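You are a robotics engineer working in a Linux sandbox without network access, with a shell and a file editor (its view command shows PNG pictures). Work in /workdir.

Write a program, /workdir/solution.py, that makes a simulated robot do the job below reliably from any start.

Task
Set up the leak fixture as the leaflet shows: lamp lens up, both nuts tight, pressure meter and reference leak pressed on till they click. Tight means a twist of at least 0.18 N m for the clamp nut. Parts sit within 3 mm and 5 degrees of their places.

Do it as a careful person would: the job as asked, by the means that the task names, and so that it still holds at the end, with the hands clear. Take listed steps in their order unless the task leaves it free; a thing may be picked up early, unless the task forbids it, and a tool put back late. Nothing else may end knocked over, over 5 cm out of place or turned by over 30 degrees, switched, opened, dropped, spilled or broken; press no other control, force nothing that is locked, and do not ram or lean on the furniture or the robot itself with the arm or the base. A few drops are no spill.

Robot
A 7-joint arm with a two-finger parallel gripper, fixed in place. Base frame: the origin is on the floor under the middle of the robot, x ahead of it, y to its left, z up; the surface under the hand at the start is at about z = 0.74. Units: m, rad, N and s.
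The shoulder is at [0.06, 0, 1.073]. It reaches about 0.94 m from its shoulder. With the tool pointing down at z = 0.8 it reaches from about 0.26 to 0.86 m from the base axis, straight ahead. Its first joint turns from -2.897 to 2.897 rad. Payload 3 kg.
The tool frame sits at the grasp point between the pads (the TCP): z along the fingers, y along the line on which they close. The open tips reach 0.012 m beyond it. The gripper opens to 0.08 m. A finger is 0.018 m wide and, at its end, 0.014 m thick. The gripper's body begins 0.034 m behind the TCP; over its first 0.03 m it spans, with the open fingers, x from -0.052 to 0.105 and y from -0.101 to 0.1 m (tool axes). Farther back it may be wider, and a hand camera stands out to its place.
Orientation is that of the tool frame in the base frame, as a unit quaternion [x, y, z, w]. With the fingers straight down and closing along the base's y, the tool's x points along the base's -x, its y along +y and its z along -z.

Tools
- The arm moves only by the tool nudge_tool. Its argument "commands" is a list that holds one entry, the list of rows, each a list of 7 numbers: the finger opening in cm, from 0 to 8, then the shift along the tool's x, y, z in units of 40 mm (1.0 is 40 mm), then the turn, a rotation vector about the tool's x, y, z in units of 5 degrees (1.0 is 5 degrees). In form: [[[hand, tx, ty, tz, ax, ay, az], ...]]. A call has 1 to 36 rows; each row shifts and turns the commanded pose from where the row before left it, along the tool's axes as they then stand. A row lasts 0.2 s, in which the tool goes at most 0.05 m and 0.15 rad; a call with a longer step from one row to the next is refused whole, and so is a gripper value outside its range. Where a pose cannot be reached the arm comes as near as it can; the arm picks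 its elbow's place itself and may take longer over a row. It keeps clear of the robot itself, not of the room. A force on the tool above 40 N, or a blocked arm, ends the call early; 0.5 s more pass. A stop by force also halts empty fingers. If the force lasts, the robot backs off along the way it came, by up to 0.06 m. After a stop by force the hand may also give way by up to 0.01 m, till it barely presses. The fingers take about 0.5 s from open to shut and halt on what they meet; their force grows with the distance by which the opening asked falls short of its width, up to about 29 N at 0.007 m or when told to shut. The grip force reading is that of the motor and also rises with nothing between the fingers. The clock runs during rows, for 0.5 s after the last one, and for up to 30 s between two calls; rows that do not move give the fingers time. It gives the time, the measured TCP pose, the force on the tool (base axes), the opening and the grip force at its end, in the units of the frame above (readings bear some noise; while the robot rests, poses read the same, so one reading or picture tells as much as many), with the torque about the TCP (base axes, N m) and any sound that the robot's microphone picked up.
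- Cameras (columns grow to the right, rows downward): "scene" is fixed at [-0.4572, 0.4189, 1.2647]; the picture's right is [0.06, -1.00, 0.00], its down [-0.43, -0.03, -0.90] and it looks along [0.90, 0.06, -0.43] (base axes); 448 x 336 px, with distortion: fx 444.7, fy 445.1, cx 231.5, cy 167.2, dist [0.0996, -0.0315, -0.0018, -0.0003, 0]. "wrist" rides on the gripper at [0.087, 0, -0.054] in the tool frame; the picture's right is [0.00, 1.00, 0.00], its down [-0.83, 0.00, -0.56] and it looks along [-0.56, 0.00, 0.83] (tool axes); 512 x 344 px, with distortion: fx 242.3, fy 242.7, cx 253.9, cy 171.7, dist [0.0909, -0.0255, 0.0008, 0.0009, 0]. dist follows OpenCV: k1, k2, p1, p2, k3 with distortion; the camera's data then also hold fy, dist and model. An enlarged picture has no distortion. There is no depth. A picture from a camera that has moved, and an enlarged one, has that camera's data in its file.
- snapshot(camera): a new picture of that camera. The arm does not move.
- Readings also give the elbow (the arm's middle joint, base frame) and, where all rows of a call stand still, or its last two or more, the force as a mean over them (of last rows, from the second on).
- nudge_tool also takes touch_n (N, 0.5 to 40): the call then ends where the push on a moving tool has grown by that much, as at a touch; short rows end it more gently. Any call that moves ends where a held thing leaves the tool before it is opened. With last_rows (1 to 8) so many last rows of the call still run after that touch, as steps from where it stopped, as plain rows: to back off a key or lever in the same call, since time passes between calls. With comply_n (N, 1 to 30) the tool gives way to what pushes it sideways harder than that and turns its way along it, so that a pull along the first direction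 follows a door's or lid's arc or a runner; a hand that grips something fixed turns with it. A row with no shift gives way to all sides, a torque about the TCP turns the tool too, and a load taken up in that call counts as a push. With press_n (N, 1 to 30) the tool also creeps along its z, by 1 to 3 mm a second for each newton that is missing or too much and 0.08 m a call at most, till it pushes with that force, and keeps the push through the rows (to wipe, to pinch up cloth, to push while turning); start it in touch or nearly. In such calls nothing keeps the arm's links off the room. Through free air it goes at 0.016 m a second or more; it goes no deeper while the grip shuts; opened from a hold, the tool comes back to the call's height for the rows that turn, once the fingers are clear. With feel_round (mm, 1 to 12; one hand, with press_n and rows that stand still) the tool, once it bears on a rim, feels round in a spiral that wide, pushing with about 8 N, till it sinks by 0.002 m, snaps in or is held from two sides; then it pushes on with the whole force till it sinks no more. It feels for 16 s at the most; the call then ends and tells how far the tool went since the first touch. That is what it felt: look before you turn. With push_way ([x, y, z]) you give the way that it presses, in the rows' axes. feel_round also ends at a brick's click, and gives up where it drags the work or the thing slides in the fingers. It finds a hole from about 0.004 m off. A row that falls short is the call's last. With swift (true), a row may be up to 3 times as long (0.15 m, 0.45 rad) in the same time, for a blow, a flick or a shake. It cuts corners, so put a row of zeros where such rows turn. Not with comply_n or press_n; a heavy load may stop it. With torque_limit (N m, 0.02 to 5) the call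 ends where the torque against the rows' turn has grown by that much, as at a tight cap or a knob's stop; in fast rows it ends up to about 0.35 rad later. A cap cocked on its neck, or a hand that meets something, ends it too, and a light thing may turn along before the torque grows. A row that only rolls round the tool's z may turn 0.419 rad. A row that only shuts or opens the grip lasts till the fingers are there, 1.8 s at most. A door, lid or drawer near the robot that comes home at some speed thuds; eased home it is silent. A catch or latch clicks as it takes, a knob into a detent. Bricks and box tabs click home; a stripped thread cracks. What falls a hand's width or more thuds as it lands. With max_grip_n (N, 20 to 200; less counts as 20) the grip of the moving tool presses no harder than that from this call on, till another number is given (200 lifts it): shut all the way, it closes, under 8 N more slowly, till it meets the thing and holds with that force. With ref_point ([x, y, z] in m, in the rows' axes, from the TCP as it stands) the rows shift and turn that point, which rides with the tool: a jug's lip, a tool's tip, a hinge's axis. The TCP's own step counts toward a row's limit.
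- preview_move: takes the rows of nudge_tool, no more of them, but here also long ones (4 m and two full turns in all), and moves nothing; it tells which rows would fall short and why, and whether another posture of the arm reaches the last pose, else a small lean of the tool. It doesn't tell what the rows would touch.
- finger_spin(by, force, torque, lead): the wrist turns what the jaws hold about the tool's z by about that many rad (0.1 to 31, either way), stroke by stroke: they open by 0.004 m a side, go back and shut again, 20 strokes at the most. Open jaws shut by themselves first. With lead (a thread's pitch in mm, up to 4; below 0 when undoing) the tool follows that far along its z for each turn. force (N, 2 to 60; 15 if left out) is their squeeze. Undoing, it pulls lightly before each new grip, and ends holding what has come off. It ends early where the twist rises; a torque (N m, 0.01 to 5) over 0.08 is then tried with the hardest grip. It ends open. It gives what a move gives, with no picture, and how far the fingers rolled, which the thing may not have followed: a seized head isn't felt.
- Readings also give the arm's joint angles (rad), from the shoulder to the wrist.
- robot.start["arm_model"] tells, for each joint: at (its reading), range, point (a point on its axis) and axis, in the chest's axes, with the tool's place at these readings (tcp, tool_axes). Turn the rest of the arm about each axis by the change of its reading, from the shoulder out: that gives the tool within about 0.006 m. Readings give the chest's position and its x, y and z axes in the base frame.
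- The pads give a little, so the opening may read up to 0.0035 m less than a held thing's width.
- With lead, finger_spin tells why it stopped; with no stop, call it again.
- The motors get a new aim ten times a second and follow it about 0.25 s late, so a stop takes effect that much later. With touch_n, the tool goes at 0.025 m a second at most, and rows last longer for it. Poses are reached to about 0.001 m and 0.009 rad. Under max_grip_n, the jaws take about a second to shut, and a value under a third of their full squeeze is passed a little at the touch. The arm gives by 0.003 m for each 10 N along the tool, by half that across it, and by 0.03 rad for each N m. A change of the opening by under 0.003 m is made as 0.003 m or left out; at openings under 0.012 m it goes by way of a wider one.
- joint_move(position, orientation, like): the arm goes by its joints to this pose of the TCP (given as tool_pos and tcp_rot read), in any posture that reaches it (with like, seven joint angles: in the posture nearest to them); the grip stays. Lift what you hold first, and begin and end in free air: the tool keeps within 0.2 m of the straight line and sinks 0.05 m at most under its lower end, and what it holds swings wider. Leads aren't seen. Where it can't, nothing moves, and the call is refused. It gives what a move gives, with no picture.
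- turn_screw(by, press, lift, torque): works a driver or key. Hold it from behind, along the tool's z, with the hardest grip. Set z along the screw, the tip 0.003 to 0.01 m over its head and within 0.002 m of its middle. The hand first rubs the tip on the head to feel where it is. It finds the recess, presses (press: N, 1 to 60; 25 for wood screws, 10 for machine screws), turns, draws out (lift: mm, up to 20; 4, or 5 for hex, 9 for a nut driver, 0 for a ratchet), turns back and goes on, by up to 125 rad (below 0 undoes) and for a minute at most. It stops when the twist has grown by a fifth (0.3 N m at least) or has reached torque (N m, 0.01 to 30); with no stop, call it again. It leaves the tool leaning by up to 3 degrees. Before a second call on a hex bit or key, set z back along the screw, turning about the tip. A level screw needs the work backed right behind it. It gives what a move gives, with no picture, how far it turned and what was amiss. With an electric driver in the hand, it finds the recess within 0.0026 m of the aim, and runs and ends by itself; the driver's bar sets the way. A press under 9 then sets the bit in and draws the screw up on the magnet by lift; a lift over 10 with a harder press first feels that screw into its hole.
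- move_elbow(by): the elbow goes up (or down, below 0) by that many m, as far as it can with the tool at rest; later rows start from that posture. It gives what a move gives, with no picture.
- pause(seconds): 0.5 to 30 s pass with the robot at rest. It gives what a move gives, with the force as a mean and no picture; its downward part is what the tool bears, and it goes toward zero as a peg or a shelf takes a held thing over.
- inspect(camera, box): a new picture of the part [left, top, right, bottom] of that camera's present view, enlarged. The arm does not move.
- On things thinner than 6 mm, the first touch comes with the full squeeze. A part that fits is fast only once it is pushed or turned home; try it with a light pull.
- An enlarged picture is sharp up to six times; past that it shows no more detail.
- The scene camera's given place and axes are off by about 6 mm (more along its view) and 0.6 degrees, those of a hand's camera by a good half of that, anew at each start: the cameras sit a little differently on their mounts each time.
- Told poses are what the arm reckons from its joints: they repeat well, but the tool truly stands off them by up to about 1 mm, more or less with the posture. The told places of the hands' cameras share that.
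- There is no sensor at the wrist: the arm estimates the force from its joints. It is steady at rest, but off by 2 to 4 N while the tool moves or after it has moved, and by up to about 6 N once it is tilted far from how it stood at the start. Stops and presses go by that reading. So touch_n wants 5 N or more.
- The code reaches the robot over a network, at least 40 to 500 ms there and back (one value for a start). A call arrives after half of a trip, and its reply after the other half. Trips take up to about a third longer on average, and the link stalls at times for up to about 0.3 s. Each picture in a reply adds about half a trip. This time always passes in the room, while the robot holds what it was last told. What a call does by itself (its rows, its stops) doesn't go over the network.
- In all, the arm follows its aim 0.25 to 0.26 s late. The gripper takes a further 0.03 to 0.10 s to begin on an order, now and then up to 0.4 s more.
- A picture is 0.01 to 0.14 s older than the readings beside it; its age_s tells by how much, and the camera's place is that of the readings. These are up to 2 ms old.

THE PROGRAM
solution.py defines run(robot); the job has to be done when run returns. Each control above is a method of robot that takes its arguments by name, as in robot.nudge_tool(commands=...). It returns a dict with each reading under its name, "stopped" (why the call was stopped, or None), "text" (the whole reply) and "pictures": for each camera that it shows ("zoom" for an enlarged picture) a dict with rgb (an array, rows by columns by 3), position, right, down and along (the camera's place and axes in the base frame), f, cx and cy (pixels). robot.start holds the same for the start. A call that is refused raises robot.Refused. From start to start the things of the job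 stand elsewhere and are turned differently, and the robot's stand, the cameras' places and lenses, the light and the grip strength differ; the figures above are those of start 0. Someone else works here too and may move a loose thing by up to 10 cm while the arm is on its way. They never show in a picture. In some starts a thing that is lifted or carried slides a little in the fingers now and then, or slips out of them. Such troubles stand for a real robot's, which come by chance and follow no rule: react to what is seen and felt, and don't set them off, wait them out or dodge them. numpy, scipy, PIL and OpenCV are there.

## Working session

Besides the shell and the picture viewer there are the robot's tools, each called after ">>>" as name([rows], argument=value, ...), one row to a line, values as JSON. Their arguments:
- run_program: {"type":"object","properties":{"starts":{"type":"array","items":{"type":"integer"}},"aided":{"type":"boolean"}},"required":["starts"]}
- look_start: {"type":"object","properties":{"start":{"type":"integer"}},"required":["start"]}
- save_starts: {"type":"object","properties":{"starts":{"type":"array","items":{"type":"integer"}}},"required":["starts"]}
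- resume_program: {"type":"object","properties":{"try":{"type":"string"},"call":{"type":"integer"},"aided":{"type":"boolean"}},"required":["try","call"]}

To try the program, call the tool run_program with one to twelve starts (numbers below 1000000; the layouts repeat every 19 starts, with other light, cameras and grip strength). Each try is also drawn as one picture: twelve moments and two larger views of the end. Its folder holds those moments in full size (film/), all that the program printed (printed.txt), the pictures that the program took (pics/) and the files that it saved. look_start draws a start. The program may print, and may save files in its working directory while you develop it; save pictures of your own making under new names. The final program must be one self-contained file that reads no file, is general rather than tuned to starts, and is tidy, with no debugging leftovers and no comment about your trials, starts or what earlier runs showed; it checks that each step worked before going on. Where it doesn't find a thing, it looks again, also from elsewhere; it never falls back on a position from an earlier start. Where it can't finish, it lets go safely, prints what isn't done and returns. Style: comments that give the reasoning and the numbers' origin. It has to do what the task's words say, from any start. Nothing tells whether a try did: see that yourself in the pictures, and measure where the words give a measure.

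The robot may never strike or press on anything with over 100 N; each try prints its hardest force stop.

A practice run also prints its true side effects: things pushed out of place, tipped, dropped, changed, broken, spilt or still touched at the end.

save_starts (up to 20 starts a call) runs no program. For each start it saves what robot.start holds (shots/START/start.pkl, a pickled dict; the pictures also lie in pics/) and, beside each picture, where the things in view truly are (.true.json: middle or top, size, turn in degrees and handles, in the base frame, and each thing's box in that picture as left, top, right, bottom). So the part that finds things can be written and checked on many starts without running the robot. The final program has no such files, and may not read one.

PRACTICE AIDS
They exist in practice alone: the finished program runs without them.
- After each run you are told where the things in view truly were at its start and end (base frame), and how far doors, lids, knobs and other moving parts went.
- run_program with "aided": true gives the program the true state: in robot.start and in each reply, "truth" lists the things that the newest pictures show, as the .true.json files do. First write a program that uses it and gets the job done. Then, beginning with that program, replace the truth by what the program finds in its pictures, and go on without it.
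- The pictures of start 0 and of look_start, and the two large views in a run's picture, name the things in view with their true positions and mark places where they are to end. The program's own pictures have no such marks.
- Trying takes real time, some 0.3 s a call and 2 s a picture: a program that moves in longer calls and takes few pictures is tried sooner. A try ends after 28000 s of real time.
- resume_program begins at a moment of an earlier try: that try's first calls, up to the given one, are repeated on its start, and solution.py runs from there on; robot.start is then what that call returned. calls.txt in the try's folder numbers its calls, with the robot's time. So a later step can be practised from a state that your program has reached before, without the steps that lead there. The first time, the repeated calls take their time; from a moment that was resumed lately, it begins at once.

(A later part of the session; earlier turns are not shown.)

```bash
cd /workdir && sed -n 521,1000p solution.py
```

```text
    def correct(self, mount, margin):
        """Allow for how the camera truly sits on its mount, and blank out the fingers."""
        self.camera = self.told @ mount
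        self.clear[:] = 1
        for low, high in finger_boxes(self.opening, self.opening):
            self.blank(apply(self.tool, box_corners([low - margin, high + margin])))

    def blank(self, corners):
        """Leave out what a convex solid covers."""
        pixels = self.project(corners).clip(-2e4, 2e4).round().astype(np.int32)
        cv2.fillConvexPoly(self.clear, cv2.convexHull(pixels), 0)

    def without(self, solids):
        """A copy that leaves out what these convex solids cover."""
        other = copy.copy(self)
        other.clear = self.clear.copy()
        for corners in solids:
            other.blank(corners)
        return other

    def pixels(self, local):
        return local[..., :2] / np.maximum(local[..., 2:], 1.0) * self.f + self.centre

    def project(self, points):
        return self.pixels(apply(inv(self.camera), points))

    def on_level(self, pixels, z):
        """Where the rays through these pixels meet a level plane."""
        flat = (np.asarray(pixels, float) - self.centre) / self.f
        rays = np.concatenate([flat, np.ones(flat.shape[:-1] + (1,))], -1) @ self.camera[:3, :3].T
        return self.camera[:3, 3] + rays * (z - self.camera[2, 3]) / np.minimum(rays[..., 2:], -1e-3)

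    def frames(self, points):
        """Whether none of these points is cut off by the picture's border."""
        pixels = self.project(points)
        return np.all((pixels >= 0) & (pixels <= self.clear.shape[::-1]))

    def shows(self, pixels, border=3):
        rows, columns = self.clear.shape
        u, v = np.moveaxis(np.round(np.clip(pixels, -1, 1e4)).astype(int), -1, 0)
        inside = (u >= border) & (u < columns - border) & (v >= border) & (v < rows - border)
        return inside & (self.clear[v.clip(0, rows - 1), u.clip(0, columns - 1)] > 0)

    def sample(self, image, points):
        """An image's values at those of some points that this picture shows, and which those are."""
        pixels = self.project(points)
        shown = self.shows(pixels, 1)
        u, v = np.round(pixels[shown]).astype(int).T
        return image[v, u], shown

    def trace(self, rows, view):
        """An outline's pixels, the way it runs there and its outward normals; `view` is its pose in the camera."""
        points, tangents, outward, _ = np.split(rows, 4, axis=1)
        pixels = self.pixels(apply(view, points))
        along = unit(self.pixels(apply(view, points + 0.1 * tangents)) - pixels)
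        normals = along[:, ::-1] * [1, -1]
        normals *= np.sign(np.sum(normals * (self.pixels(apply(view, points + 0.1 * outward)) - pixels), 1))[:, None]
        return pixels, along, normals

    def edges(self, outline, view, reach):
        """Look across each point of an outline, up to `reach` mm, for the picture's edge.

        Gives the points in view, their pixels, normals and offsets to the edge, whether
        there is one, and pixels per mm.
        """
        rows = outline(inv(view)[:3, 3])
        rows = rows[self.shows(self.pixels(apply(view, rows[:, :3])))]
        if not len(rows):
            return None
        points, colour = rows[:, :3], rows[:, 9:]
        pixels, along, normals = self.trace(rows, view)
        scale = self.f / np.median(apply(view, points)[:, 2])
        span = max(reach * scale, 1.5)
        offsets = np.arange(-np.ceil(span) - 3, np.ceil(span) + 3.1, 0.5)
        strips = (pixels[:, None, None] + offsets[:, None, None] * normals[:, None, None]
                  + np.array([-1.0, 0.0, 1.0])[:, None] * along[:, None, None]).astype(np.float32)
        strip = cv2.remap(self.rgb, strips.reshape(len(rows), -1, 2), None, cv2.INTER_CUBIC,
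                          borderMode=cv2.BORDER_REPLICATE).reshape(len(rows), -1, 3, 3).mean(2)
        slope = 2 * gaussian_filter1d(strip, 1.5, axis=1, order=1)  # grey levels per pixel
        strength = edge_strength(slope, colour[:, None])
        inner = strength[:, 1:-1]
        peaks = (inner >= strength[:, :-2]) & (inner > strength[:, 2:]) & (np.abs(offsets[1:-1]) <= span)
        peaks &= (inner > 3.0) & self.shows(strips[:, 1:-1, 1], 1)  # grain alone makes slopes of 1 to 2
        merit = np.where(peaks, np.sqrt(np.abs(inner)) * np.exp(-0.5 * (offsets[1:-1] / span) ** 2), 0)
        best, each = np.argmax(merit, 1) + 1, np.arange(len(rows))
        before, at, after = (strength[each, best + k] for k in (-1, 0, 1))
        offset = offsets[best] + 0.25 * (before - after) / np.minimum(before - 2 * at + after, -1e-6)
        return points, pixels, normals, offset, peaks.any(1), scale


def solve(outline, pictures, views, slack, reaches):
    """Find the unknowns that lay an outline on the pictures' edges.

    `views(x)` gives the thing's pose in each camera; `slack` is how far each unknown may
    be from zero. Returns them with the share of the outline that lies on edges.
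    """
    slack = np.array(slack, float)
    free = np.flatnonzero(slack)
    x = np.zeros(len(slack))

    def match(reach):
        found = [(k, p.edges(outline, view, reach)) for k, (p, view) in enumerate(zip(pictures, views(x)))]
        return [(k, *edges) for k, edges in found if edges is not None]

    def misses(matches, x):
        poses = views(x)
        return np.concatenate([(np.sum((pictures[k].pixels(apply(poses[k], points)) - pixels) * normals, 1)
                                - offset)[hit] / scale for k, points, pixels, normals, offset, hit, scale in matches])

    for reach in reaches:
        matches = match(reach)
        if sum(m[5].sum() for m in matches) < 10:
            return x, 0.0
        spread = max(reach / 4, 0.4 / max(m[6] for m in matches))
        miss = misses(matches, x)
        slopes = np.stack([(misses(matches, x + 0.01 * np.eye(len(x))[k]) - miss) / 0.01 for k in free], 1)
        change = np.zeros(len(free))
        for _ in range(5):  # Cauchy weights, so that hidden stretches and foreign edges don't pull
            weight = 1 / (spread ** 2 + (miss + slopes @ change) ** 2) / 4
            change = -np.linalg.solve(slopes.T @ (slopes * weight[:, None]) + np.diag(slack[free] ** -2),
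                                      slopes.T @ (miss * weight) + x[free] / slack[free] ** 2)
        x[free] += change
    matches = match(0.6)
    close = [hit & (np.abs(offset) < max(1.0, 0.35 * scale)) for *_, offset, hit, scale in matches]
    return x, sum(c.sum() for c in close) / max(sum(len(c) for c in close), 30)


def fit(outline, pictures, pose, slack, reach=3.0, about=None):
    """Refine a pose by shifts and turns in the frame `about` (level axes at its origin if left out)."""
    about = shift(*pose[:3, 3]) if about is None else about
    own = inv(about) @ pose
    cameras = [inv(p.camera) @ about for p in pictures]
    reaches = [reach, reach, reach / 2, min(reach / 2, 1.0), 0.6, 0.6]
    x, score = solve(outline, pictures, lambda x: [c @ step(x) @ own for c in cameras], slack, reaches)
    return about @ step(x) @ own, score


def best_of(fits):
    return max(fits, key=lambda entry: entry[1])


def search(outline, pictures, poses, shifts, blur=1.2):
    """Of these poses, each moved by each of these shifts, the one that lays the outline best on edges."""
    sums, counts, sizes = np.zeros((3, len(poses), len(shifts)))
    for picture in pictures:
        camera = inv(picture.camera)
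        sigma = max(0.7, blur * picture.f / max((camera @ poses[0])[2, 3], 30.0))
        # Scaled so that a sharp step of 40 grey levels makes a slope of 1.
        slopes = np.stack(np.gradient(cv2.GaussianBlur(picture.rgb, (0, 0), sigma), axis=(1, 0)), 2) * sigma / 16
        for k, pose in enumerate(poses):
            view = camera @ pose
            rows = outline(inv(view)[:3, 3])
            normals = picture.trace(rows, view)[2].astype(np.float32)
            pixels = picture.pixels(apply(view, rows[:, :3]) + (shifts @ camera[:3, :3].T)[:, None])
            seen = picture.shows(pixels, 1)
            u, v = np.moveaxis(np.where(seen[..., None], pixels.round(), 0).astype(int), -1, 0)
            strength = edge_strength(np.einsum('snkc,nk->snc', slopes[v, u], normals), rows[:, 9:])
            sums[k] += np.sum(np.tanh(strength.clip(0)) * seen, 1)
            counts[k] += seen.sum(1)
            sizes[k] += len(rows)
    scores = sums / np.maximum(counts, 0.6 * sizes + 1)  # hiding most of the outline must not pay
    k, j = np.unravel_index(scores.argmax(), scores.shape)
    return shift(*shifts[j]) @ poses[k]


def grid(reach, spacing, first=(1, 0, 0), second=(0, 1, 0)):
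    """Shifts on a grid in the plane of two directions, up to `reach` from zero."""
    steps = np.arange(-(reach // spacing), reach // spacing + 1) * spacing
    pairs = np.array([pair for pair in itertools.product(steps, steps) if np.hypot(*pair) <= reach])
    return pairs @ np.array([first, second], float)


# ---------------------------------------------------------------------------
# Finding things by colour and outline.
# ---------------------------------------------------------------------------

SURE = 0.55     # the share of an outline that has to lie on edges ...
CERTAIN = 0.78  # ... and the share that only the right thing, in the right pose, comes up to


def colours(picture):
    """Masks of the colours that tell the things apart; hue is in degrees, the rest from 0 to 1. The bounds lie
    about midway between the things' colours, which leaves room for the light and the camera's colour cast."""
    hue, purity, value = np.moveaxis(cv2.cvtColor(cv2.GaussianBlur(picture.rgb, (0, 0), 0.7) / 255,
                                                  cv2.COLOR_RGB2HSV), -1, 0)
    hue = wrap(hue - 150) + 150  # from -30 to 330, so that red doesn't straddle the ends
    masks = {
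        'mat': (hue > 130) & (hue < 180) & (purity > 0.33),
        'red': (hue < 8) & (purity > 0.5) & (value > 0.2),
        'orange': (hue >= 8) & (hue < 33) & (purity > 0.42) & (value > 0.2),
        'yellow': (hue >= 33) & (hue < 68) & (purity > 0.5) & (value > 0.3),
        'brass': (hue >= 25) & (hue < 95) & (purity > 0.4) & (value > 0.12),
        'cream': (hue > 35) & (hue < 85) & (purity > 0.1) & (purity < 0.48) & (value > 0.3),
        'blue': (hue > 200) & (hue < 240) & (purity > 0.42) & (value > 0.15),
        'grey': (purity < 0.3) & (value > 0.25),
        'black': (purity < 0.4) & (value <= 0.25),
    }
    return {name: mask & (picture.clear > 0) for name, mask in masks.items()}


def blobs(picture, mask, z, area, narrowest=0.0):
    """The middles of a mask's patches that cover about `area` mm^2 of the level z.

    The mask is first drawn as seen from above, 2 mm to a pixel, and rid of all that is
    narrower than `narrowest`: the tape marks, and the fringes of other things.
    """
    rows, columns = mask.shape
    corners = picture.on_level(list(itertools.product((0, columns), (0, rows))), z)[:, :2]
    corners = corners.clip(picture.camera[:2, 3] - 600, picture.camera[:2, 3] + 600)
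    origin, size = corners.min(0), (np.ptp(corners, axis=0) / 2 + 2).astype(int)
    warp = cv2.getPerspectiveTransform(
        np.float32(list(itertools.product((0, columns), (0, rows // 2)))),
        np.float32((picture.on_level(list(itertools.product((0, columns), (0, rows // 2))), z)[:, :2] - origin) / 2))
    plan = (cv2.warpPerspective(mask.astype(np.float32), warp, size.tolist()) > 0.4).astype(np.uint8)
    plan = cv2.morphologyEx(plan, cv2.MORPH_CLOSE, np.ones((3, 3)))
    disc = cv2.getStructuringElement(cv2.MORPH_ELLIPSE, (int(narrowest / 4) * 2 + 1,) * 2)
    _, _, stats, middles = cv2.connectedComponentsWithStats(cv2.morphologyEx(plan, cv2.MORPH_OPEN, disc))
    sizes = 4 * stats[:, cv2.CC_STAT_AREA] / area
    return [np.r_[origin + 2 * middle, z] for middle, size in zip(middles[1:], sizes[1:]) if 0.35 < size < 3.2]


def share(picture, mask, points):
    """The share of these points that show the mask's colour."""
    return picture.sample(mask, points)[0].sum() / len(points)


def spot_fixture(picture, table):
    """A red and a blue disc, 160 mm apart on a grey plate."""
    masks = colours(picture)
    face = np.array([[x, y, PLATE_TOP] for x in range(-100, 101, 20) for y in range(-70, 41, 15)], float)
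    best, best_score = None, 0.5
    for red in blobs(picture, masks['red'], table + 25, 300):
        for blue in blobs(picture, masks['blue'], table + 25, 300):
            if abs(np.linalg.norm(red - blue) - 2 * PORT_X) < 14:
                pose = shift(*((red + blue) / 2 - 25 * UP)) @ turn(z=bearing(red - blue)) @ shift(y=-PORT_Y)
                if share(picture, masks['grey'], apply(pose, face)) > 0.7:
                    pose, score = fit(fixture_outline, [picture], pose, [9, 9, 6, 0, 0, 3], 5.0)
                    if score > best_score:
                        best, best_score = pose, score
    return best


def spot_leaflet(pictures, fixture):
    """It stands behind the fixture, facing the same way."""
    poses = [fixture @ shift(y=220) @ turn(z=yaw) @ turn(x=-LEAFLET_LEAN) for yaw in np.arange(-15, 16, 2.0)]
    pose = search(leaflet_outline, pictures, poses, grid(30, 1, 5 * fixture[:3, 0], 3 * fixture[:3, 1])[::2], 4.0)
    return fit(leaflet_outline, pictures, pose, [8, 8, 0, 0, 0, 3], 8.0)


def mask_of(kind, masks):
    return np.any([masks[name] for name in kind.colours], 0)


def candidates(kind, picture, masks, table):
    """The places on the mat where a patch has about a part's colour and size."""
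    mask = mask_of(kind, masks)
    narrowest = 0 if kind is RING else 0.58 * kind.span
    return [point - kind.level * UP for point in blobs(picture, mask, table + kind.level, kind.area, narrowest)]


def is_coloured(kind, picture, pose):
    """Whether the picture has a part's colour where it would be: the seal ring's outline is much like the bell's."""
    covered = (picture.clear > 0) & (picture.without([surround(placed(kind.solids, pose), -1)]).clear == 0)
    least = {RING: 0.12, METER: 0.3, LEAK: 0.3}.get(kind, 0.5)  # a ring is mostly hole; the others are part metal
    return mask_of(kind, colours(picture))[covered].sum() > least * covered.sum()


def shows_tip(picture, pose):
    """Whether the leak's end that faces the camera shows brass if, and only if, this pose makes it the tip."""
    tip_faces = apply(inv(pose), picture.camera[:3, 3])[2] > 22
    end = apply(pose, grid(5, 1.0) + 43 * tip_faces * UP)
    return (share(picture, colours(picture)['brass'], end) > 0.08) == tip_faces


def locate(kind, rest, picture, point, reach, yaws=None):
    """The pose and the score of a part that rests this way within `reach` of a point on the mat."""
    lying = is_lying(rest)
    if yaws is None:
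        spacing = {BAR: 2.0, NEST: 4.0}.get(kind, 10.0 if lying else 4.0)  # the ends of a long part swing farther
        yaws = np.arange(0, 360 if lying and kind is not BAR else max(kind.period, 1), spacing)
    spins = (0, 7, 14) if kind is NUT and lying else (0,)
    poses = [shift(*point) @ turn(z=yaw) @ rest @ turn(z=spin) for yaw in yaws for spin in spins]
    poses = [search(kind.outline, [picture], poses, grid(reach, 2.0))]
    if lying and kind in (LAMP, BELL, LEAK):  # their two ends have much the same outline
        poses.append(poses[0] @ inv(rest) @ turn(z=180) @ rest)
    if lying and kind is LEAK:
        poses = [max(poses, key=partial(shows_tip, picture))]
    leans = lying and kind is RING  # on anything, and so at any angle
    slack, reach = ([3, 3, 5, 8, 8, 0], 3.0) if leans else ([3, 3, 1.5, 0, 0, 4], 2.0)
    pose, score = best_of(fit(kind.outline, [picture], pose, slack, reach, shift(*(pose @ inv(rest))[:3, 3]))
                          for pose in poses)
    return pose, score * is_coloured(kind, picture, pose)


def recognise(kinds, picture, point, reach):
    """Which of some kinds of part is at a point on the mat, and how it rests there: pose, score, kind and rest."""
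    def merit(entry):
        # In doubt, a part rests as it was laid out. The outline of a plain underside fits the top as well.
        _, score, kind, rest = entry
        return score + (score > SURE and rest is kind.rests[0]) * (0.25 if kind in (LAMP, NEST) else 0.04)

    found = [(*locate(kind, rest, picture, point, reach), kind, rest) for kind in kinds for rest in kind.rests]
    return max(found, key=merit)


def attitudes(kind, tilt):
    """The ways in which a part may be turned at a tilt, some 15 degrees apart. Teeth are too fine to count."""
    yaws = np.linspace(0, 360, max(1, round(24 * np.sin(np.radians(tilt)))), endpoint=False)
    spins = range(0, 180, 15) if kind.period == 180 else (0,)
    return [turn(z=yaw) @ turn(y=tilt) @ turn(z=spin - yaw) for yaw in yaws for spin in spins]


def make_out(kind, pictures, middle, others):
    """The pose and the score of a part that is turned in any way, from several pictures and about its middle."""
    centred = shift(z=-kind.height() / 2)
    ball = np.vstack([grid(np.sqrt(200 - z * z), 4.0) + z * UP for z in range(-12, 13, 4)])
    fits = []
    for tilt in range(0, 91 if kind in (BAR, RING) else 181, 15):  # those two are the same either way up
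        poses = [shift(*middle) @ attitude @ centred for attitude in attitudes(kind, tilt)]
        fits.append(settle(kind, pictures, search(kind.outline, pictures, poses, ball, 2.5), others))
    return best_of(fits)


def settle(kind, pictures, pose, others):
    """Refine a pose that may be off by 8 mm and 10 degrees, and give its score."""
    about = pose @ shift(z=kind.height() / 2)
    pose = fit(unhidden(kind.outline, pose, others), pictures, pose, [8, 8, 8, 10, 10, 10], 8.0, about)[0]
    spins = range(0, 20, 3) if kind is NUT else (0,)
    return best_of(fit(unhidden(kind.outline, pose, others), pictures, pose @ turn(z=spin), [3, 3, 3, 4, 4, 4], 3.0,
                       about) for spin in spins)


# ---------------------------------------------------------------------------
# The arm.
# ---------------------------------------------------------------------------

FINGERS_DOWN = np.diag([-1.0, 1.0, -1.0, 1.0])
THREAD = 1.25         # the pitch of the M8 studs
ALOFT = 1130.0        # a move by the joints may sink by 50: the leaflet's top is at 1010, ...
OVER_FIXTURE = 960.0  # ... the nuts' at 865, and a held part hangs up to 45 under the TCP
GIVE = 0.3            # mm per newton along the tool, half of it across (from the robot's description)


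def hand(facing, pitch=0.0):
    """Fingers down, the camera looking toward a bearing; pitch swings the fingers that way and the camera down."""
    return turn(z=facing) @ turn(y=-pitch) @ FINGERS_DOWN


def raised(pose, height):
    return shift(z=height) @ pose


def joined(row):
    """The pose of a position, a lean and a bearing."""
    return shift(*row[:3]) @ turn(*row[3:6]) @ hand(row[6])


def lengths(steps):
    """Of steps in position, lean and bearing. A row may go 50 mm and 8.6 degrees; a degree counts as 4 mm."""
    swing = np.linalg.norm(steps[..., 3:6], axis=-1) + np.abs(steps[..., 6])
    return np.maximum(np.linalg.norm(steps[..., :3], axis=-1), 4 * swing)


class Trouble(Exception):
    """A step went wrong in a way that calls for looking again and starting it over."""


class Failure(Exception):
    """The job can't be finished."""


class Arm:
    def __init__(self, robot):
        self.robot = robot
        self.clicked = self.is_stuck = False
        self.read(robot.start)
        self.aim = self.pose  # rows add up on the commanded pose, not on the measured one
        self.jaws = 80.0
        model = robot.start['arm_model']
        self.zero_pose, self.zero_joints = self.pose, np.array(model['at'])
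        self.limits = np.array(model['range'])
        self.axes = unit(np.array(model['axis']))
        self.pivots = 1000 * (np.array(model['point']) + robot.start['chest position'])
        self.shoulder = self.pivots[0]
        self.lens = robot.start['pictures']['wrist']
        self.camera = inv(self.pose) @ camera_pose(self.lens)  # as told, in the tool frame
        self.camera_samples = []
        self.mount = np.eye(4)  # from the told camera to the true one
        self.mount_doubt = 5.0

    def read(self, reply):
        self.pose = shift(*(1000 * np.array(reply['tool_pos'])))
        self.pose[:3, :3] = Rotation.from_quat(reply['tcp_rot']).as_matrix()
        self.joints = np.array(reply['joint angles'])
        self.opening = 1000 * reply['opening']
        self.force = np.array(reply['force'])
        self.clicked |= any(line.startswith('heard') and ('snap' in line or 'click' in line)
                            for line in reply.get('text', '').splitlines())
        self.reply = reply
        return reply

    # -- kinematics

    def chain(self, joints):
        """The tool's pose, and each joint's pivot and axis, at these joint angles."""
        turns = Rotation.from_rotvec(self.axes * (joints - self.zero_joints)[:, None]).as_matrix()
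        pose, pivots, axes = np.eye(4), [], []
        for rotation, pivot, axis in zip(turns, self.pivots, self.axes):
            pivots.append(pose[:3, :3] @ pivot + pose[:3, 3])
            axes.append(pose[:3, :3] @ axis)
            link = np.eye(4)
            link[:3, :3], link[:3, 3] = rotation, pivot - rotation @ pivot
            pose = pose @ link
        return pose @ self.zero_pose, np.array(pivots), np.array(axes)

    def outward(self, point):
        return bearing(point - self.shoulder)

    def radius(self, point):
        return np.linalg.norm((point - self.shoulder)[:2])

    def split(self, pose):
        """A tool pose as position, lean and bearing, the bearing counted the way that the last joint can turn."""
        across = np.cross(-UP, pose[:3, 2])
        lean = unit(across) * np.degrees(np.arctan2(np.linalg.norm(across), -pose[2, 2]))
        middle = self.outward(pose[:3, 3]) - np.degrees(self.limits[6].mean())
        facing = middle + wrap(bearing(-(turn(*-lean) @ pose)[:3, 0]) - middle)
        return np.r_[pose[:3, 3], lean, facing]

    def posture(self, pose, margin=0.12):
        """Joint angles for a pose with the elbow up, or None if one is within `margin` rad of a limit."""
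        out = self.outward(pose[:3, 3])
        joints = np.array([np.radians(out), 0.5, 0.0, 1.7, 0.0, 0.9, np.radians(out - self.split(pose)[6])])
        for _ in range(40):
            tool, pivots, axes = self.chain(joints)
            twist = Rotation.from_matrix(pose[:3, :3] @ tool[:3, :3].T).as_rotvec()
            error = np.r_[pose[:3, 3] - tool[:3, 3], 300 * twist]  # a radian weighs as 300 mm
            if np.linalg.norm(error) < 0.5:
                inside = (joints > self.limits[:, 0] + margin) & (joints < self.limits[:, 1] - margin)
                return joints if inside.all() else None
            slopes = np.hstack([np.cross(axes, tool[:3, 3] - pivots), 300 * axes]).T
            slopes[:, 2] *= 0.3  # spare the third joint, which swings the elbow sideways
            change = slopes.T @ np.linalg.solve(slopes @ slopes.T + 25 * np.eye(6), error)
            change[2] *= 0.3
            joints = joints + change / max(1.0, np.abs(change).max() / 0.4)
            joints[3] = max(joints[3], 0.6)  # the elbow is straight at 0.47 rad and loses control near there
        return None

    # -- moving

    def between(self, start, goal, spacing):
        """Poses along the straight way between two, as `split` gives them; a degree counts as 4 mm."""
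        a, b = self.split(start), self.split(goal)
        return np.linspace(a, b, int(lengths(b - a) / spacing) + 2)

    def nudge(self, poses, **options):
        """One call, a row for each pose. True if the tool got to the last one."""
        rows, last = [], self.aim
        for pose in poses:
            rows.append([self.jaws / 10, *(six_of(inv(last) @ pose) / [40, 40, 40, 5, 5, 5]).tolist()])
            last = pose
        reply = self.read(self.robot.nudge_tool(commands=[rows], **options))
        # The commanded pose is not told, and stops and presses shift it. Where the tool is farther
        # from its aim than friction and load explain, take the aim to be where the tool is.
        error = six_of(inv(last) @ self.pose)
        off, askew = np.linalg.norm(error[:3]) - GIVE * np.linalg.norm(self.force), np.linalg.norm(error[3:])
        self.aim = self.pose if reply['stopped'] or off > 1.2 or askew > 1.2 else last
        if 'left the tool' in (reply['stopped'] or ''):
            self.read(self.robot.pause(seconds=1.0))  # the opening tells nothing till the jaws have come to rest
            raise Trouble('it slipped out of the fingers')
        return not reply['stopped'] and off < 8 and askew < 4

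    def follow(self, path, pace, **options):
        """Go along a path of `split` poses, at most `pace` mm a row, easing in and out."""
        along = np.r_[0, np.cumsum(lengths(np.diff(path, axis=0)))]
        count = int(1.3 * along[-1] / pace) + 1
        even = np.arange(1, count + 1) / count
        marks = along[-1] * (even - 0.3 * np.sin(2 * np.pi * even) / (2 * np.pi))
        poses = [joined(row) for row in np.transpose([np.interp(marks, along, column) for column in path.T])]
```

```bash
cd /workdir && sed -n 1001,1380p solution.py
```

```text
        return all(self.nudge(poses[k:k + 36], **options) for k in range(0, count, 36))

    def move(self, goal, pace=32.0, **options):
        return self.follow(self.between(self.aim, goal, 1e4), pace, **options)

    def repose(self, goal):
        """Go to a pose by the joints, into the elbow-up posture that the plans count on."""
        like = self.posture(goal)
        self.read(self.robot.joint_move(position=(goal[:3, 3] / 1000).tolist(),
                                        orientation=Rotation.from_matrix(goal[:3, :3]).as_quat().tolist(),
                                        like=(self.joints if like is None else like).tolist()))
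        self.aim = self.pose

    def unwind(self):
        """Restore the posture. At full stretch the elbow may pass through straight, and rows can't bring it back from
        there. Rows also let it wander sideways, as the third joint shows, till the shoulder meets its limits: raise it
        again. Where that isn't enough, or rows get stuck with the wrist turned over, go by the joints from high up."""
        if self.joints[3] < 0.52:
            self.repose(shift(*50 * (UP - heading(self.outward(self.pose[:3, 3])))) @ self.pose)
        if abs(self.joints[2]) > 0.5 and self.move(raised(self.aim, 50), 16.0):  # the tool wanders by some 15 mm
            if self.read(self.robot.move_elbow(by=0.3))['stopped']:
                self.aim = self.pose
        if abs(self.joints[2]) > 0.9 or self.is_stuck:
            self.is_stuck, out = False, self.outward(self.pose[:3, 3])
            self.move(raised(self.aim, ALOFT - self.aim[2, 3]))
            if self.pose[2, 3] > OVER_FIXTURE:  # toward the base, away from the leaflet
                self.repose(shift(*self.shoulder[:2], ALOFT) @ shift(*450 * heading(out)) @ hand(out))

    def line_up(self, goal, tolerance, tries):
        """Friction leaves the tool up to 1 mm off its aim, differently after each move. Aim past the
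        goal by the error, till that is within the tolerances along the base's axes."""
        for _ in range(tries):
            self.look(self.pose[None, :3, 3])
            error = (goal - self.pose)[:3, 3]
            if np.linalg.norm(error / tolerance) < 1:
                return
            self.move(shift(*error) @ self.aim)

    def press(self, newtons, distance):
        """Creep down about this far till the tool pushes with a force, giving way sideways to what guides it."""
        for rows in (int(distance / 3) + 6, 8, 8):  # it goes some 3 mm a row
            self.nudge([self.aim] * rows, press_n=newtons, push_way=(-UP @ self.aim[:3, :3]).tolist(), comply_n=5)
            if not self.reply['stopped']:  # the aim has crept on, and stays ahead by what the arm gives
                along = self.pose[:3, 2] * (self.pose[:3, 2] @ self.force)
                self.aim = shift(*-GIVE * (self.force + along) / 2) @ self.pose
            if self.force[2] > 0.7 * newtons:
                return

    def spin(self, torque):
        """Screw on with the fingers. Gives how far they rolled in rad, and whether the torque was reached."""
        reply = self.read(self.robot.finger_spin(by=31, force=15, torque=torque, lead=THREAD))
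        self.aim, self.jaws = self.pose, self.opening
        return reply['fingers rolled'], 'rose to the torque' in (reply['stopped'] or '')

    def unload(self):
        """Take the aim back to where the tool stands, so that it doesn't spring forward when the jaws open."""
        self.move(self.pose, 8.0)

    def set_jaws(self, opening, **options):
        self.jaws = float(np.clip(opening, 0, 80))
        self.nudge([self.aim], **options)

    # -- looking

    def look(self, points=None):
        """A picture enlarged round these points, or the whole view. It also tells the tool's pose
        to 0.1 mm, which is finer than the readings do."""
        size = np.array(self.lens['rgb'].shape[1::-1], float)
        middle, half = size / 2, size / 2
        if points is not None:
            local = apply(inv(self.pose @ self.camera @ self.mount), points)
            flat = local[:, :2] / np.maximum(local[:, 2:], 20.0)
            flat *= 1 + self.lens['dist'][0] * np.minimum(np.sum(flat ** 2, 1, keepdims=True), 1.0)
            pixels = np.clip(flat * self.lens['f'] + [self.lens['cx'], self.lens['cy']], 0, size)
            half = size / 2 * np.clip(np.max(np.ptp(pixels, axis=0) / size), 0.2, 1.0)
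            middle = np.clip((pixels.min(0) + pixels.max(0)) / 2, half, size - half)
        box = np.clip(np.round([middle - half, middle + half]), 0, size).astype(int).ravel().tolist()
        data = self.robot.inspect(camera='wrist', box=box)['pictures']['zoom']
        if len(self.camera_samples) < 8:  # the readings' noise averages out of the camera's told place
            self.camera_samples.append(six_of(inv(self.pose) @ camera_pose(data)))
            self.camera = step(np.mean(self.camera_samples, 0))
        self.pose = camera_pose(data) @ inv(self.camera)
        picture = Picture(data, self.pose, self.opening)
        picture.correct(self.mount, self.mount_doubt)
        return picture

    def calibrate(self):
        """Find how the camera sits on the hand from where it shows the fingers. True if they were clear to see."""
        pictures = []
        for _ in range(2):
            pictures.append(self.look(apply(self.pose, box_corners([[-9, -60, -24], [9, 60, 14]]))))
            pictures[-1].clear[:] = 1
        outline = finger_outline(self.opening)
        # The mount is said to be off by 3 to 4 mm and a third of a degree.
        x, score = solve(lambda eye: outline, pictures, lambda x: [inv(self.camera @ step(x))] * 2,
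                         [4, 4, 4, 0.5, 0.5, 0.5], [9, 7, 5, 3, 2, 1, 0.6, 0.4, 0.4])
        if score > 0.75:
            self.mount, self.mount_doubt = step(x), 1.2
        return score > 0.75


# ---------------------------------------------------------------------------
# The bench: what stands where, and how to get about among it.
# ---------------------------------------------------------------------------

TABLE = 740.0   # from the robot's description; the fixture's outline refines it
FLOOR = 50.0    # travel at least this high: it clears any loose part, wherever it has been moved
MARGIN = 12.0   # and this far from everything known


@dataclass(eq=False)
class Thing:
    kind: Kind
    pose: np.ndarray
    rest: np.ndarray  # how it rests on the mat; None in the hand and on the fixture
    place: object = None  # once it has been fitted

    def solids(self):
        return placed(self.kind.solids, self.pose)

    def middle(self):
        return self.solids()[0].pose[:3, 3]

    def waist(self):
        """The frame in which it is gripped: z up, and x along it if it is oblong or lies on its side."""
        frame = self.pose @ shift(z=self.kind.waist)
        if self.kind.period != 180:
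            return shift(*frame[:3, 3]) @ turn(z=bearing(frame[:3, 2]) * is_lying(frame))
        if self.has_tumbled():
            return shift(*self.middle()) @ turn(z=bearing(frame[:3, 2 if self.is_on_edge() else 1]) - 90)
        return frame

    def width(self):
        """Between the pads. A nest or bar that has tumbled is held by two faces of its block."""
        if self.kind.period == 180 and self.has_tumbled():
            return 2 * self.kind.solids[0].half[2 if self.is_on_edge() else 1]
        return self.kind.width

    def has_tumbled(self):
        """The leak, which is laid out on its side, and a leaning ring are righted on the way to their places."""
        return self.kind not in (LEAK, RING) and tilt_of(self.pose) > 20

    def is_on_edge(self):
        """Of the nest or the bar: whether it stands on a long side."""
        return abs(self.pose[2, 1]) > 0.7


class Bench:
    def __init__(self, arm):
        self.arm = arm
        self.table = TABLE
        self.fixture = self.leaflet = self.seal_rest = None
        self.things = []
        self.views, self.mats = [], []  # whole views from above, and where they show the mat
        self.last_seen = None           # where a part was when it went missing
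        self.misses = 0                 # how often in a row a part wasn't there, when looked at from close by

    # -- keeping clear

    def fixed_solids(self):
        fixed = ((FIXTURE, self.fixture), (LEAFLET, self.leaflet), (SEAL_REST, self.seal_rest))
        return [solid for solids, pose in fixed if pose is not None for solid in placed(solids, pose)]

    def solids(self, but=None):
        """Of all that is known."""
        return self.fixed_solids() + [solid for thing in self.things if thing is not but for solid in thing.solids()]

    def hand_solids(self, tool):
        """The hand without its fingers, and the wrist, which stays turned toward the shoulder."""
        wrist = shift(*apply(tool, [0, 0, -207]))
        back = unit(np.cross(tool[:3, 2], np.cross(self.arm.shoulder - wrist[:3, 3], tool[:3, 2])))
        wrist[:3, :3] = np.stack([back, np.cross(tool[:3, 2], back), tool[:3, 2]], 1)
        return placed(HAND, tool) + placed(WRIST, wrist)

    def room(self, tool, narrow, wide, thing, play=0.0):
        """The clearance of a hand that takes or lets go of a thing. The fingers, whose size is known
        closely, count 5 mm more, may come close to the mat, and may stop short by `play`."""
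        others = self.solids(but=thing)
        body, tips = self.hand_solids(tool), placed(fingers(narrow, wide), raised(tool, play))
        return min(clearance(body, others, 15.0), lowest(body) - self.table, clearance(tips, others, 10.0) + 5,
                   15.0 if lowest(tips) > self.table + 0.5 else 0.0)

    def travel(self, goal, load=(), but=None, pace=32.0):
        """Go up, across as low as is safe, and down. `load` is the held solids in the tool frame."""
        arm = self.arm
        arm.unwind()
        path = arm.between(arm.aim, goal, 15.0)
        others = self.solids(but)
        load = [*load, *fingers(min(arm.opening, arm.jaws or 80), max(arm.opening, arm.jaws))]
        lifts = []
        for row in path:
            moving = self.hand_solids(joined(row)) + placed(load, joined(row))
            lift = max(0.0, self.table + FLOOR - lowest(moving))
            while lift < 300 and clearance(placed(moving, shift(z=lift)), others, MARGIN) < MARGIN:
                lift += 10.0
            lifts.append(lift)
        # Hold each height for a step on either side, and ramp between heights at 45 degrees.
        steps = np.abs(np.subtract.outer(range(len(path)), range(len(path))))
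        across = path.copy()
        across[:, 2] = np.max(path[:, 2] + lifts - 15.0 * (steps - 1).clip(0), axis=1)
        across[:, 2] = np.maximum(across[:, 2], path[:, 2])
        arm.is_stuck = not arm.follow(np.vstack([path[:1], across, path[-1:]]), pace)
        if arm.is_stuck:
            raise Trouble('the arm was stopped on its way')

    # -- finding things

    def station(self, outward, radius, height=430.0):
        """A pose from which the camera looks down on the mat, the fingers out of the way on the far side."""
        attitude = hand(outward, -12)
        eye = self.arm.shoulder * [1, 1, 0] + radius * heading(outward) + (self.table + height) * UP
        return shift(*(eye - (attitude @ self.arm.camera)[:3, 3])) @ attitude

    def find_fixture(self):
        """Go over the middle of the mat as the scene camera shows it, and look round from there."""
        arm = self.arm
        rows, columns = arm.robot.start['pictures']['scene']['rgb'].shape[:2]
        scene = Picture(arm.robot.inspect(camera='scene', box=[0, 0, columns, rows])['pictures']['zoom'])
        mat, ways = colours(scene)['mat'], np.arange(-120, 121, 5)
        foot = arm.shoulder * [1, 1, 0] + self.table * UP
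        weights = [share(scene, mat, foot + np.outer(range(450, 850, 20), heading(way))) + 1e-6 for way in ways]
        middle = np.average(ways, weights=weights)
        calibrated = False
        for aside, radius in ((0, 420), (0, 530), (25, 530), (-25, 530), (50, 500), (-50, 500)):
            arm.jaws = 80.0 if calibrated else 50.0
            self.travel(self.station(middle + aside, radius))
            calibrated = calibrated or arm.calibrate()
            pose = spot_fixture(arm.look(), self.table) if calibrated else None
            if pose is not None:
                self.fixture = pose
                if self.gauge_fixture([5, 5, 5, 0, 0, 1.5]):
                    self.table = (self.table + TABLE) / 2  # from this far off, a height is no surer than that
                    return
                self.fixture = None
        raise Failure('the base plate was not found')

    def gauge_fixture(self, slack=(2, 2, 1.5, 0.3, 0.3, 0.4)):
        """Measure the fixture again from here. The arm's reckoning is off by up to half a degree,
        differently in each posture, so only a measure from close by is good for fitting a part."""
        picture = self.arm.look(surround(placed(FIXTURE[:1], self.fixture), 10))
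        picture = picture.without([solid.grown(1.5) for thing in self.things for solid in thing.solids()])
        pose, score = fit(fixture_outline, [picture], self.fixture, slack, 3.0, self.fixture)
        if score < SURE:
            return False
        for thing in self.things:
            if thing.place:
                thing.pose = pose @ inv(self.fixture) @ thing.pose
        self.fixture, self.table = pose, pose[2, 3]
        return True

    def seat(self, place):
        """The ring, the lamp and the bell centre on the nest, which has 0.6 mm of play on its dowels."""
        pose = self.fixture @ place.seat
        for thing in self.things:
            if thing.kind is NEST and thing.place and place.kind in (RING, LAMP, BELL):
                pose[:2, 3] = thing.pose[:2, 3]
        return pose

    def missing(self, things=None):
        """The kinds of part that are lacking among some things, or among all that are known."""
        kinds = [thing.kind for thing in (self.things if things is None else things)]
        return [kind for kind in KINDS if kinds.count(kind) < (2 if kind is NUT else 1)]

    def unfitted(self):
        return self.missing([thing for thing in self.things if thing.place])

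    def forget(self, thing):
        self.things.remove(thing)
        self.last_seen = thing.middle()

    def survey(self, wanted):
        """Look over the mat, from more and more places, till these kinds of part have been found."""
        arm = self.arm
        out = arm.outward(self.fixture[:3, 3])
        # The first three views overlap and cover the mat within reach; the others look round things that hide it.
        stations = [(out + aside, radius, height) for aside, radius, height in (
            (0, 530, 430), (28, 530, 430), (-28, 530, 430), (0, 400, 430),
            (-45, 460, 430), (-14, 620, 340), (14, 620, 340), (45, 460, 430))]
        if self.last_seen is not None:  # the camera looks 22 degrees outward
            stations.insert(0, (arm.outward(self.last_seen), np.clip(arm.radius(self.last_seen) - 130, 380, 620), 340))
        arm.jaws = 80.0
        for station in stations:
            self.travel(self.station(*station))
            self.views.append(arm.look())
            self.mats.append(colours(self.views[-1])['mat'])
            if self.leaflet is None or len(self.views) <= 3:
                pose, score = spot_leaflet(self.views, self.fixture)
                self.leaflet = pose if score > 0.4 else self.leaflet
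            self.note(self.views[-1])
            if not set(wanted) & set(self.missing()) and self.leaflet is not None and len(self.views) >= 3:
                return

    def suspects(self, kind):
        """The points, low over the mat or at any height over the plate, where the latest views agree best on a
        patch of a part's colour that nothing known accounts for."""
        plate, *alike = self.fixed_solids()
        for thing in self.things:
            alike += thing.solids() if set(thing.kind.colours) & set(kind.colours) else []
        spots = apply(self.fixture, np.mgrid[-420:421:6, -180:211:6, 8:135:6].reshape(3, -1).T)
        over_plate = plate.distances(spots * [1, 1, 0] + self.table * UP) < 30
        spots = spots[(over_plate | (spots[:, 2] < self.table + 45)) & (plate.distances(spots) > 0)]
        face = apply(self.fixture, grid(90, 6.0, second=(0, 0.4, 0)) + [0, -25, PLATE_TOP])
        votes, voters = np.zeros((2, len(spots)))
        for view in self.views[-9:]:
            view = view.without([solid.grown(3) for solid in alike])
            mask, bare = mask_of(kind, colours(view)), view.sample(view.rgb, face)[0]
            if 'grey' in kind.colours and len(bare) > 20:  # the plate is grey too, but paler
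                mask &= np.linalg.norm(view.rgb / np.median(bare, axis=0) - 1, axis=-1) > 0.35
            blur = kind.span / 3 * view.f / (view.camera[2, 3] - self.table)
            values, shown = view.sample(cv2.GaussianBlur(mask.astype(np.float32), (0, 0), blur), spots)
            votes[shown] += values
            voters += shown
        votes /= voters + 1
        for _ in range(3):
            spot = spots[votes.argmax()]
            yield spot
            votes[np.linalg.norm(spots - spot, axis=1) < kind.span + 15] = 0

    def rummage(self, kind):
        """Look for a part that has fallen on the fixture or leans on something, from three sides."""
        arm = self.arm
        for spot in self.suspects(kind):
            size, pictures = max(solid.half.max() for solid in kind.solids) + 30, []
            for aside, back in ((-11, 130), (0, 40), (11, 130)):
                self.travel(self.station(arm.outward(spot) + aside, np.clip(arm.radius(spot) - back, 380, 640), 300))
                pictures.append(arm.look(spot + box_corners([[-size, -size, -20], [size, size, 20]])))
            pose, score = make_out(kind, pictures, spot, self.solids())
            points = surround(placed(kind.solids, pose), 0)
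            is_sunk = min(points[:, 2].min() - self.table, self.fixed_solids()[0].distance(points)) < -5
            if score > SURE and not is_sunk:
                self.things.append(Thing(kind, pose, None))
                return

    def level(self, point):
        """The point on the mat, or on the base plate, that lies under another."""
        plate = placed(FIXTURE, self.fixture)[0]
        return np.r_[point[:2], self.table + PLATE_TOP * (plate.distance(np.r_[point[:2], self.table + 10][None]) < 0)]

    def explore(self):
        """A part that isn't found now is looked for again when its turn comes."""
        if self.fixture is None:
            self.find_fixture()
        self.survey(KINDS)
        return True

    def loose(self, kind):
        """The parts of a kind that are still to be fitted."""
        if kind in self.missing():
            self.survey([kind])
        if kind in self.missing():
            self.rummage(kind)
        things = [thing for thing in self.things if thing.kind is kind and not thing.place]
        if not things:
            raise Failure(f'the {kind.name} was not found')
        return things

    def note(self, wide):
        """Enlarge each patch of a whole view that no known thing explains, and see which part it is."""
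        tried = []
        for kind in self.unfitted():
            view = wide.without([solid.grown(4) for solid in self.solids() if not self.bears(solid, kind)])
            masks = colours(view)
            for point in candidates(kind, view, masks, self.table):
                around = point + [(kind.span / 2 + 22) * heading(way) for way in range(0, 360, 20)]
                if (share(view, masks['mat'], around) > 0.25 and self.arm.radius(point) < 950
                        and steepness(view.camera[:3, 3] - point, 0) > 0.4  # at a flat angle the mat glares
                        and not any(np.linalg.norm(point - other) < 15 for other in tried)):
                    self.identify(kind, point)
                    tried += [point] if 'grey' in kind.colours else []

    def bears(self, solid, kind):
        """Whether this is the seal rest, which lies under the ring and hides nothing of it."""
        is_there = self.seal_rest is not None and gap(solid.pose, self.seal_rest) < 1e-6
        return kind is RING and is_there and not solid.rounding

    def identify(self, kind, point):
        """Enlarge a patch of about a part's colour and size, and list what it turns out to be."""
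        size = max(solid.half.max() for solid in kind.solids) + 28
        picture = self.arm.look(point + box_corners([[-size, -size, 0], [size, size, 35]]))
        hiding = placed(FIXTURE, self.fixture)
```

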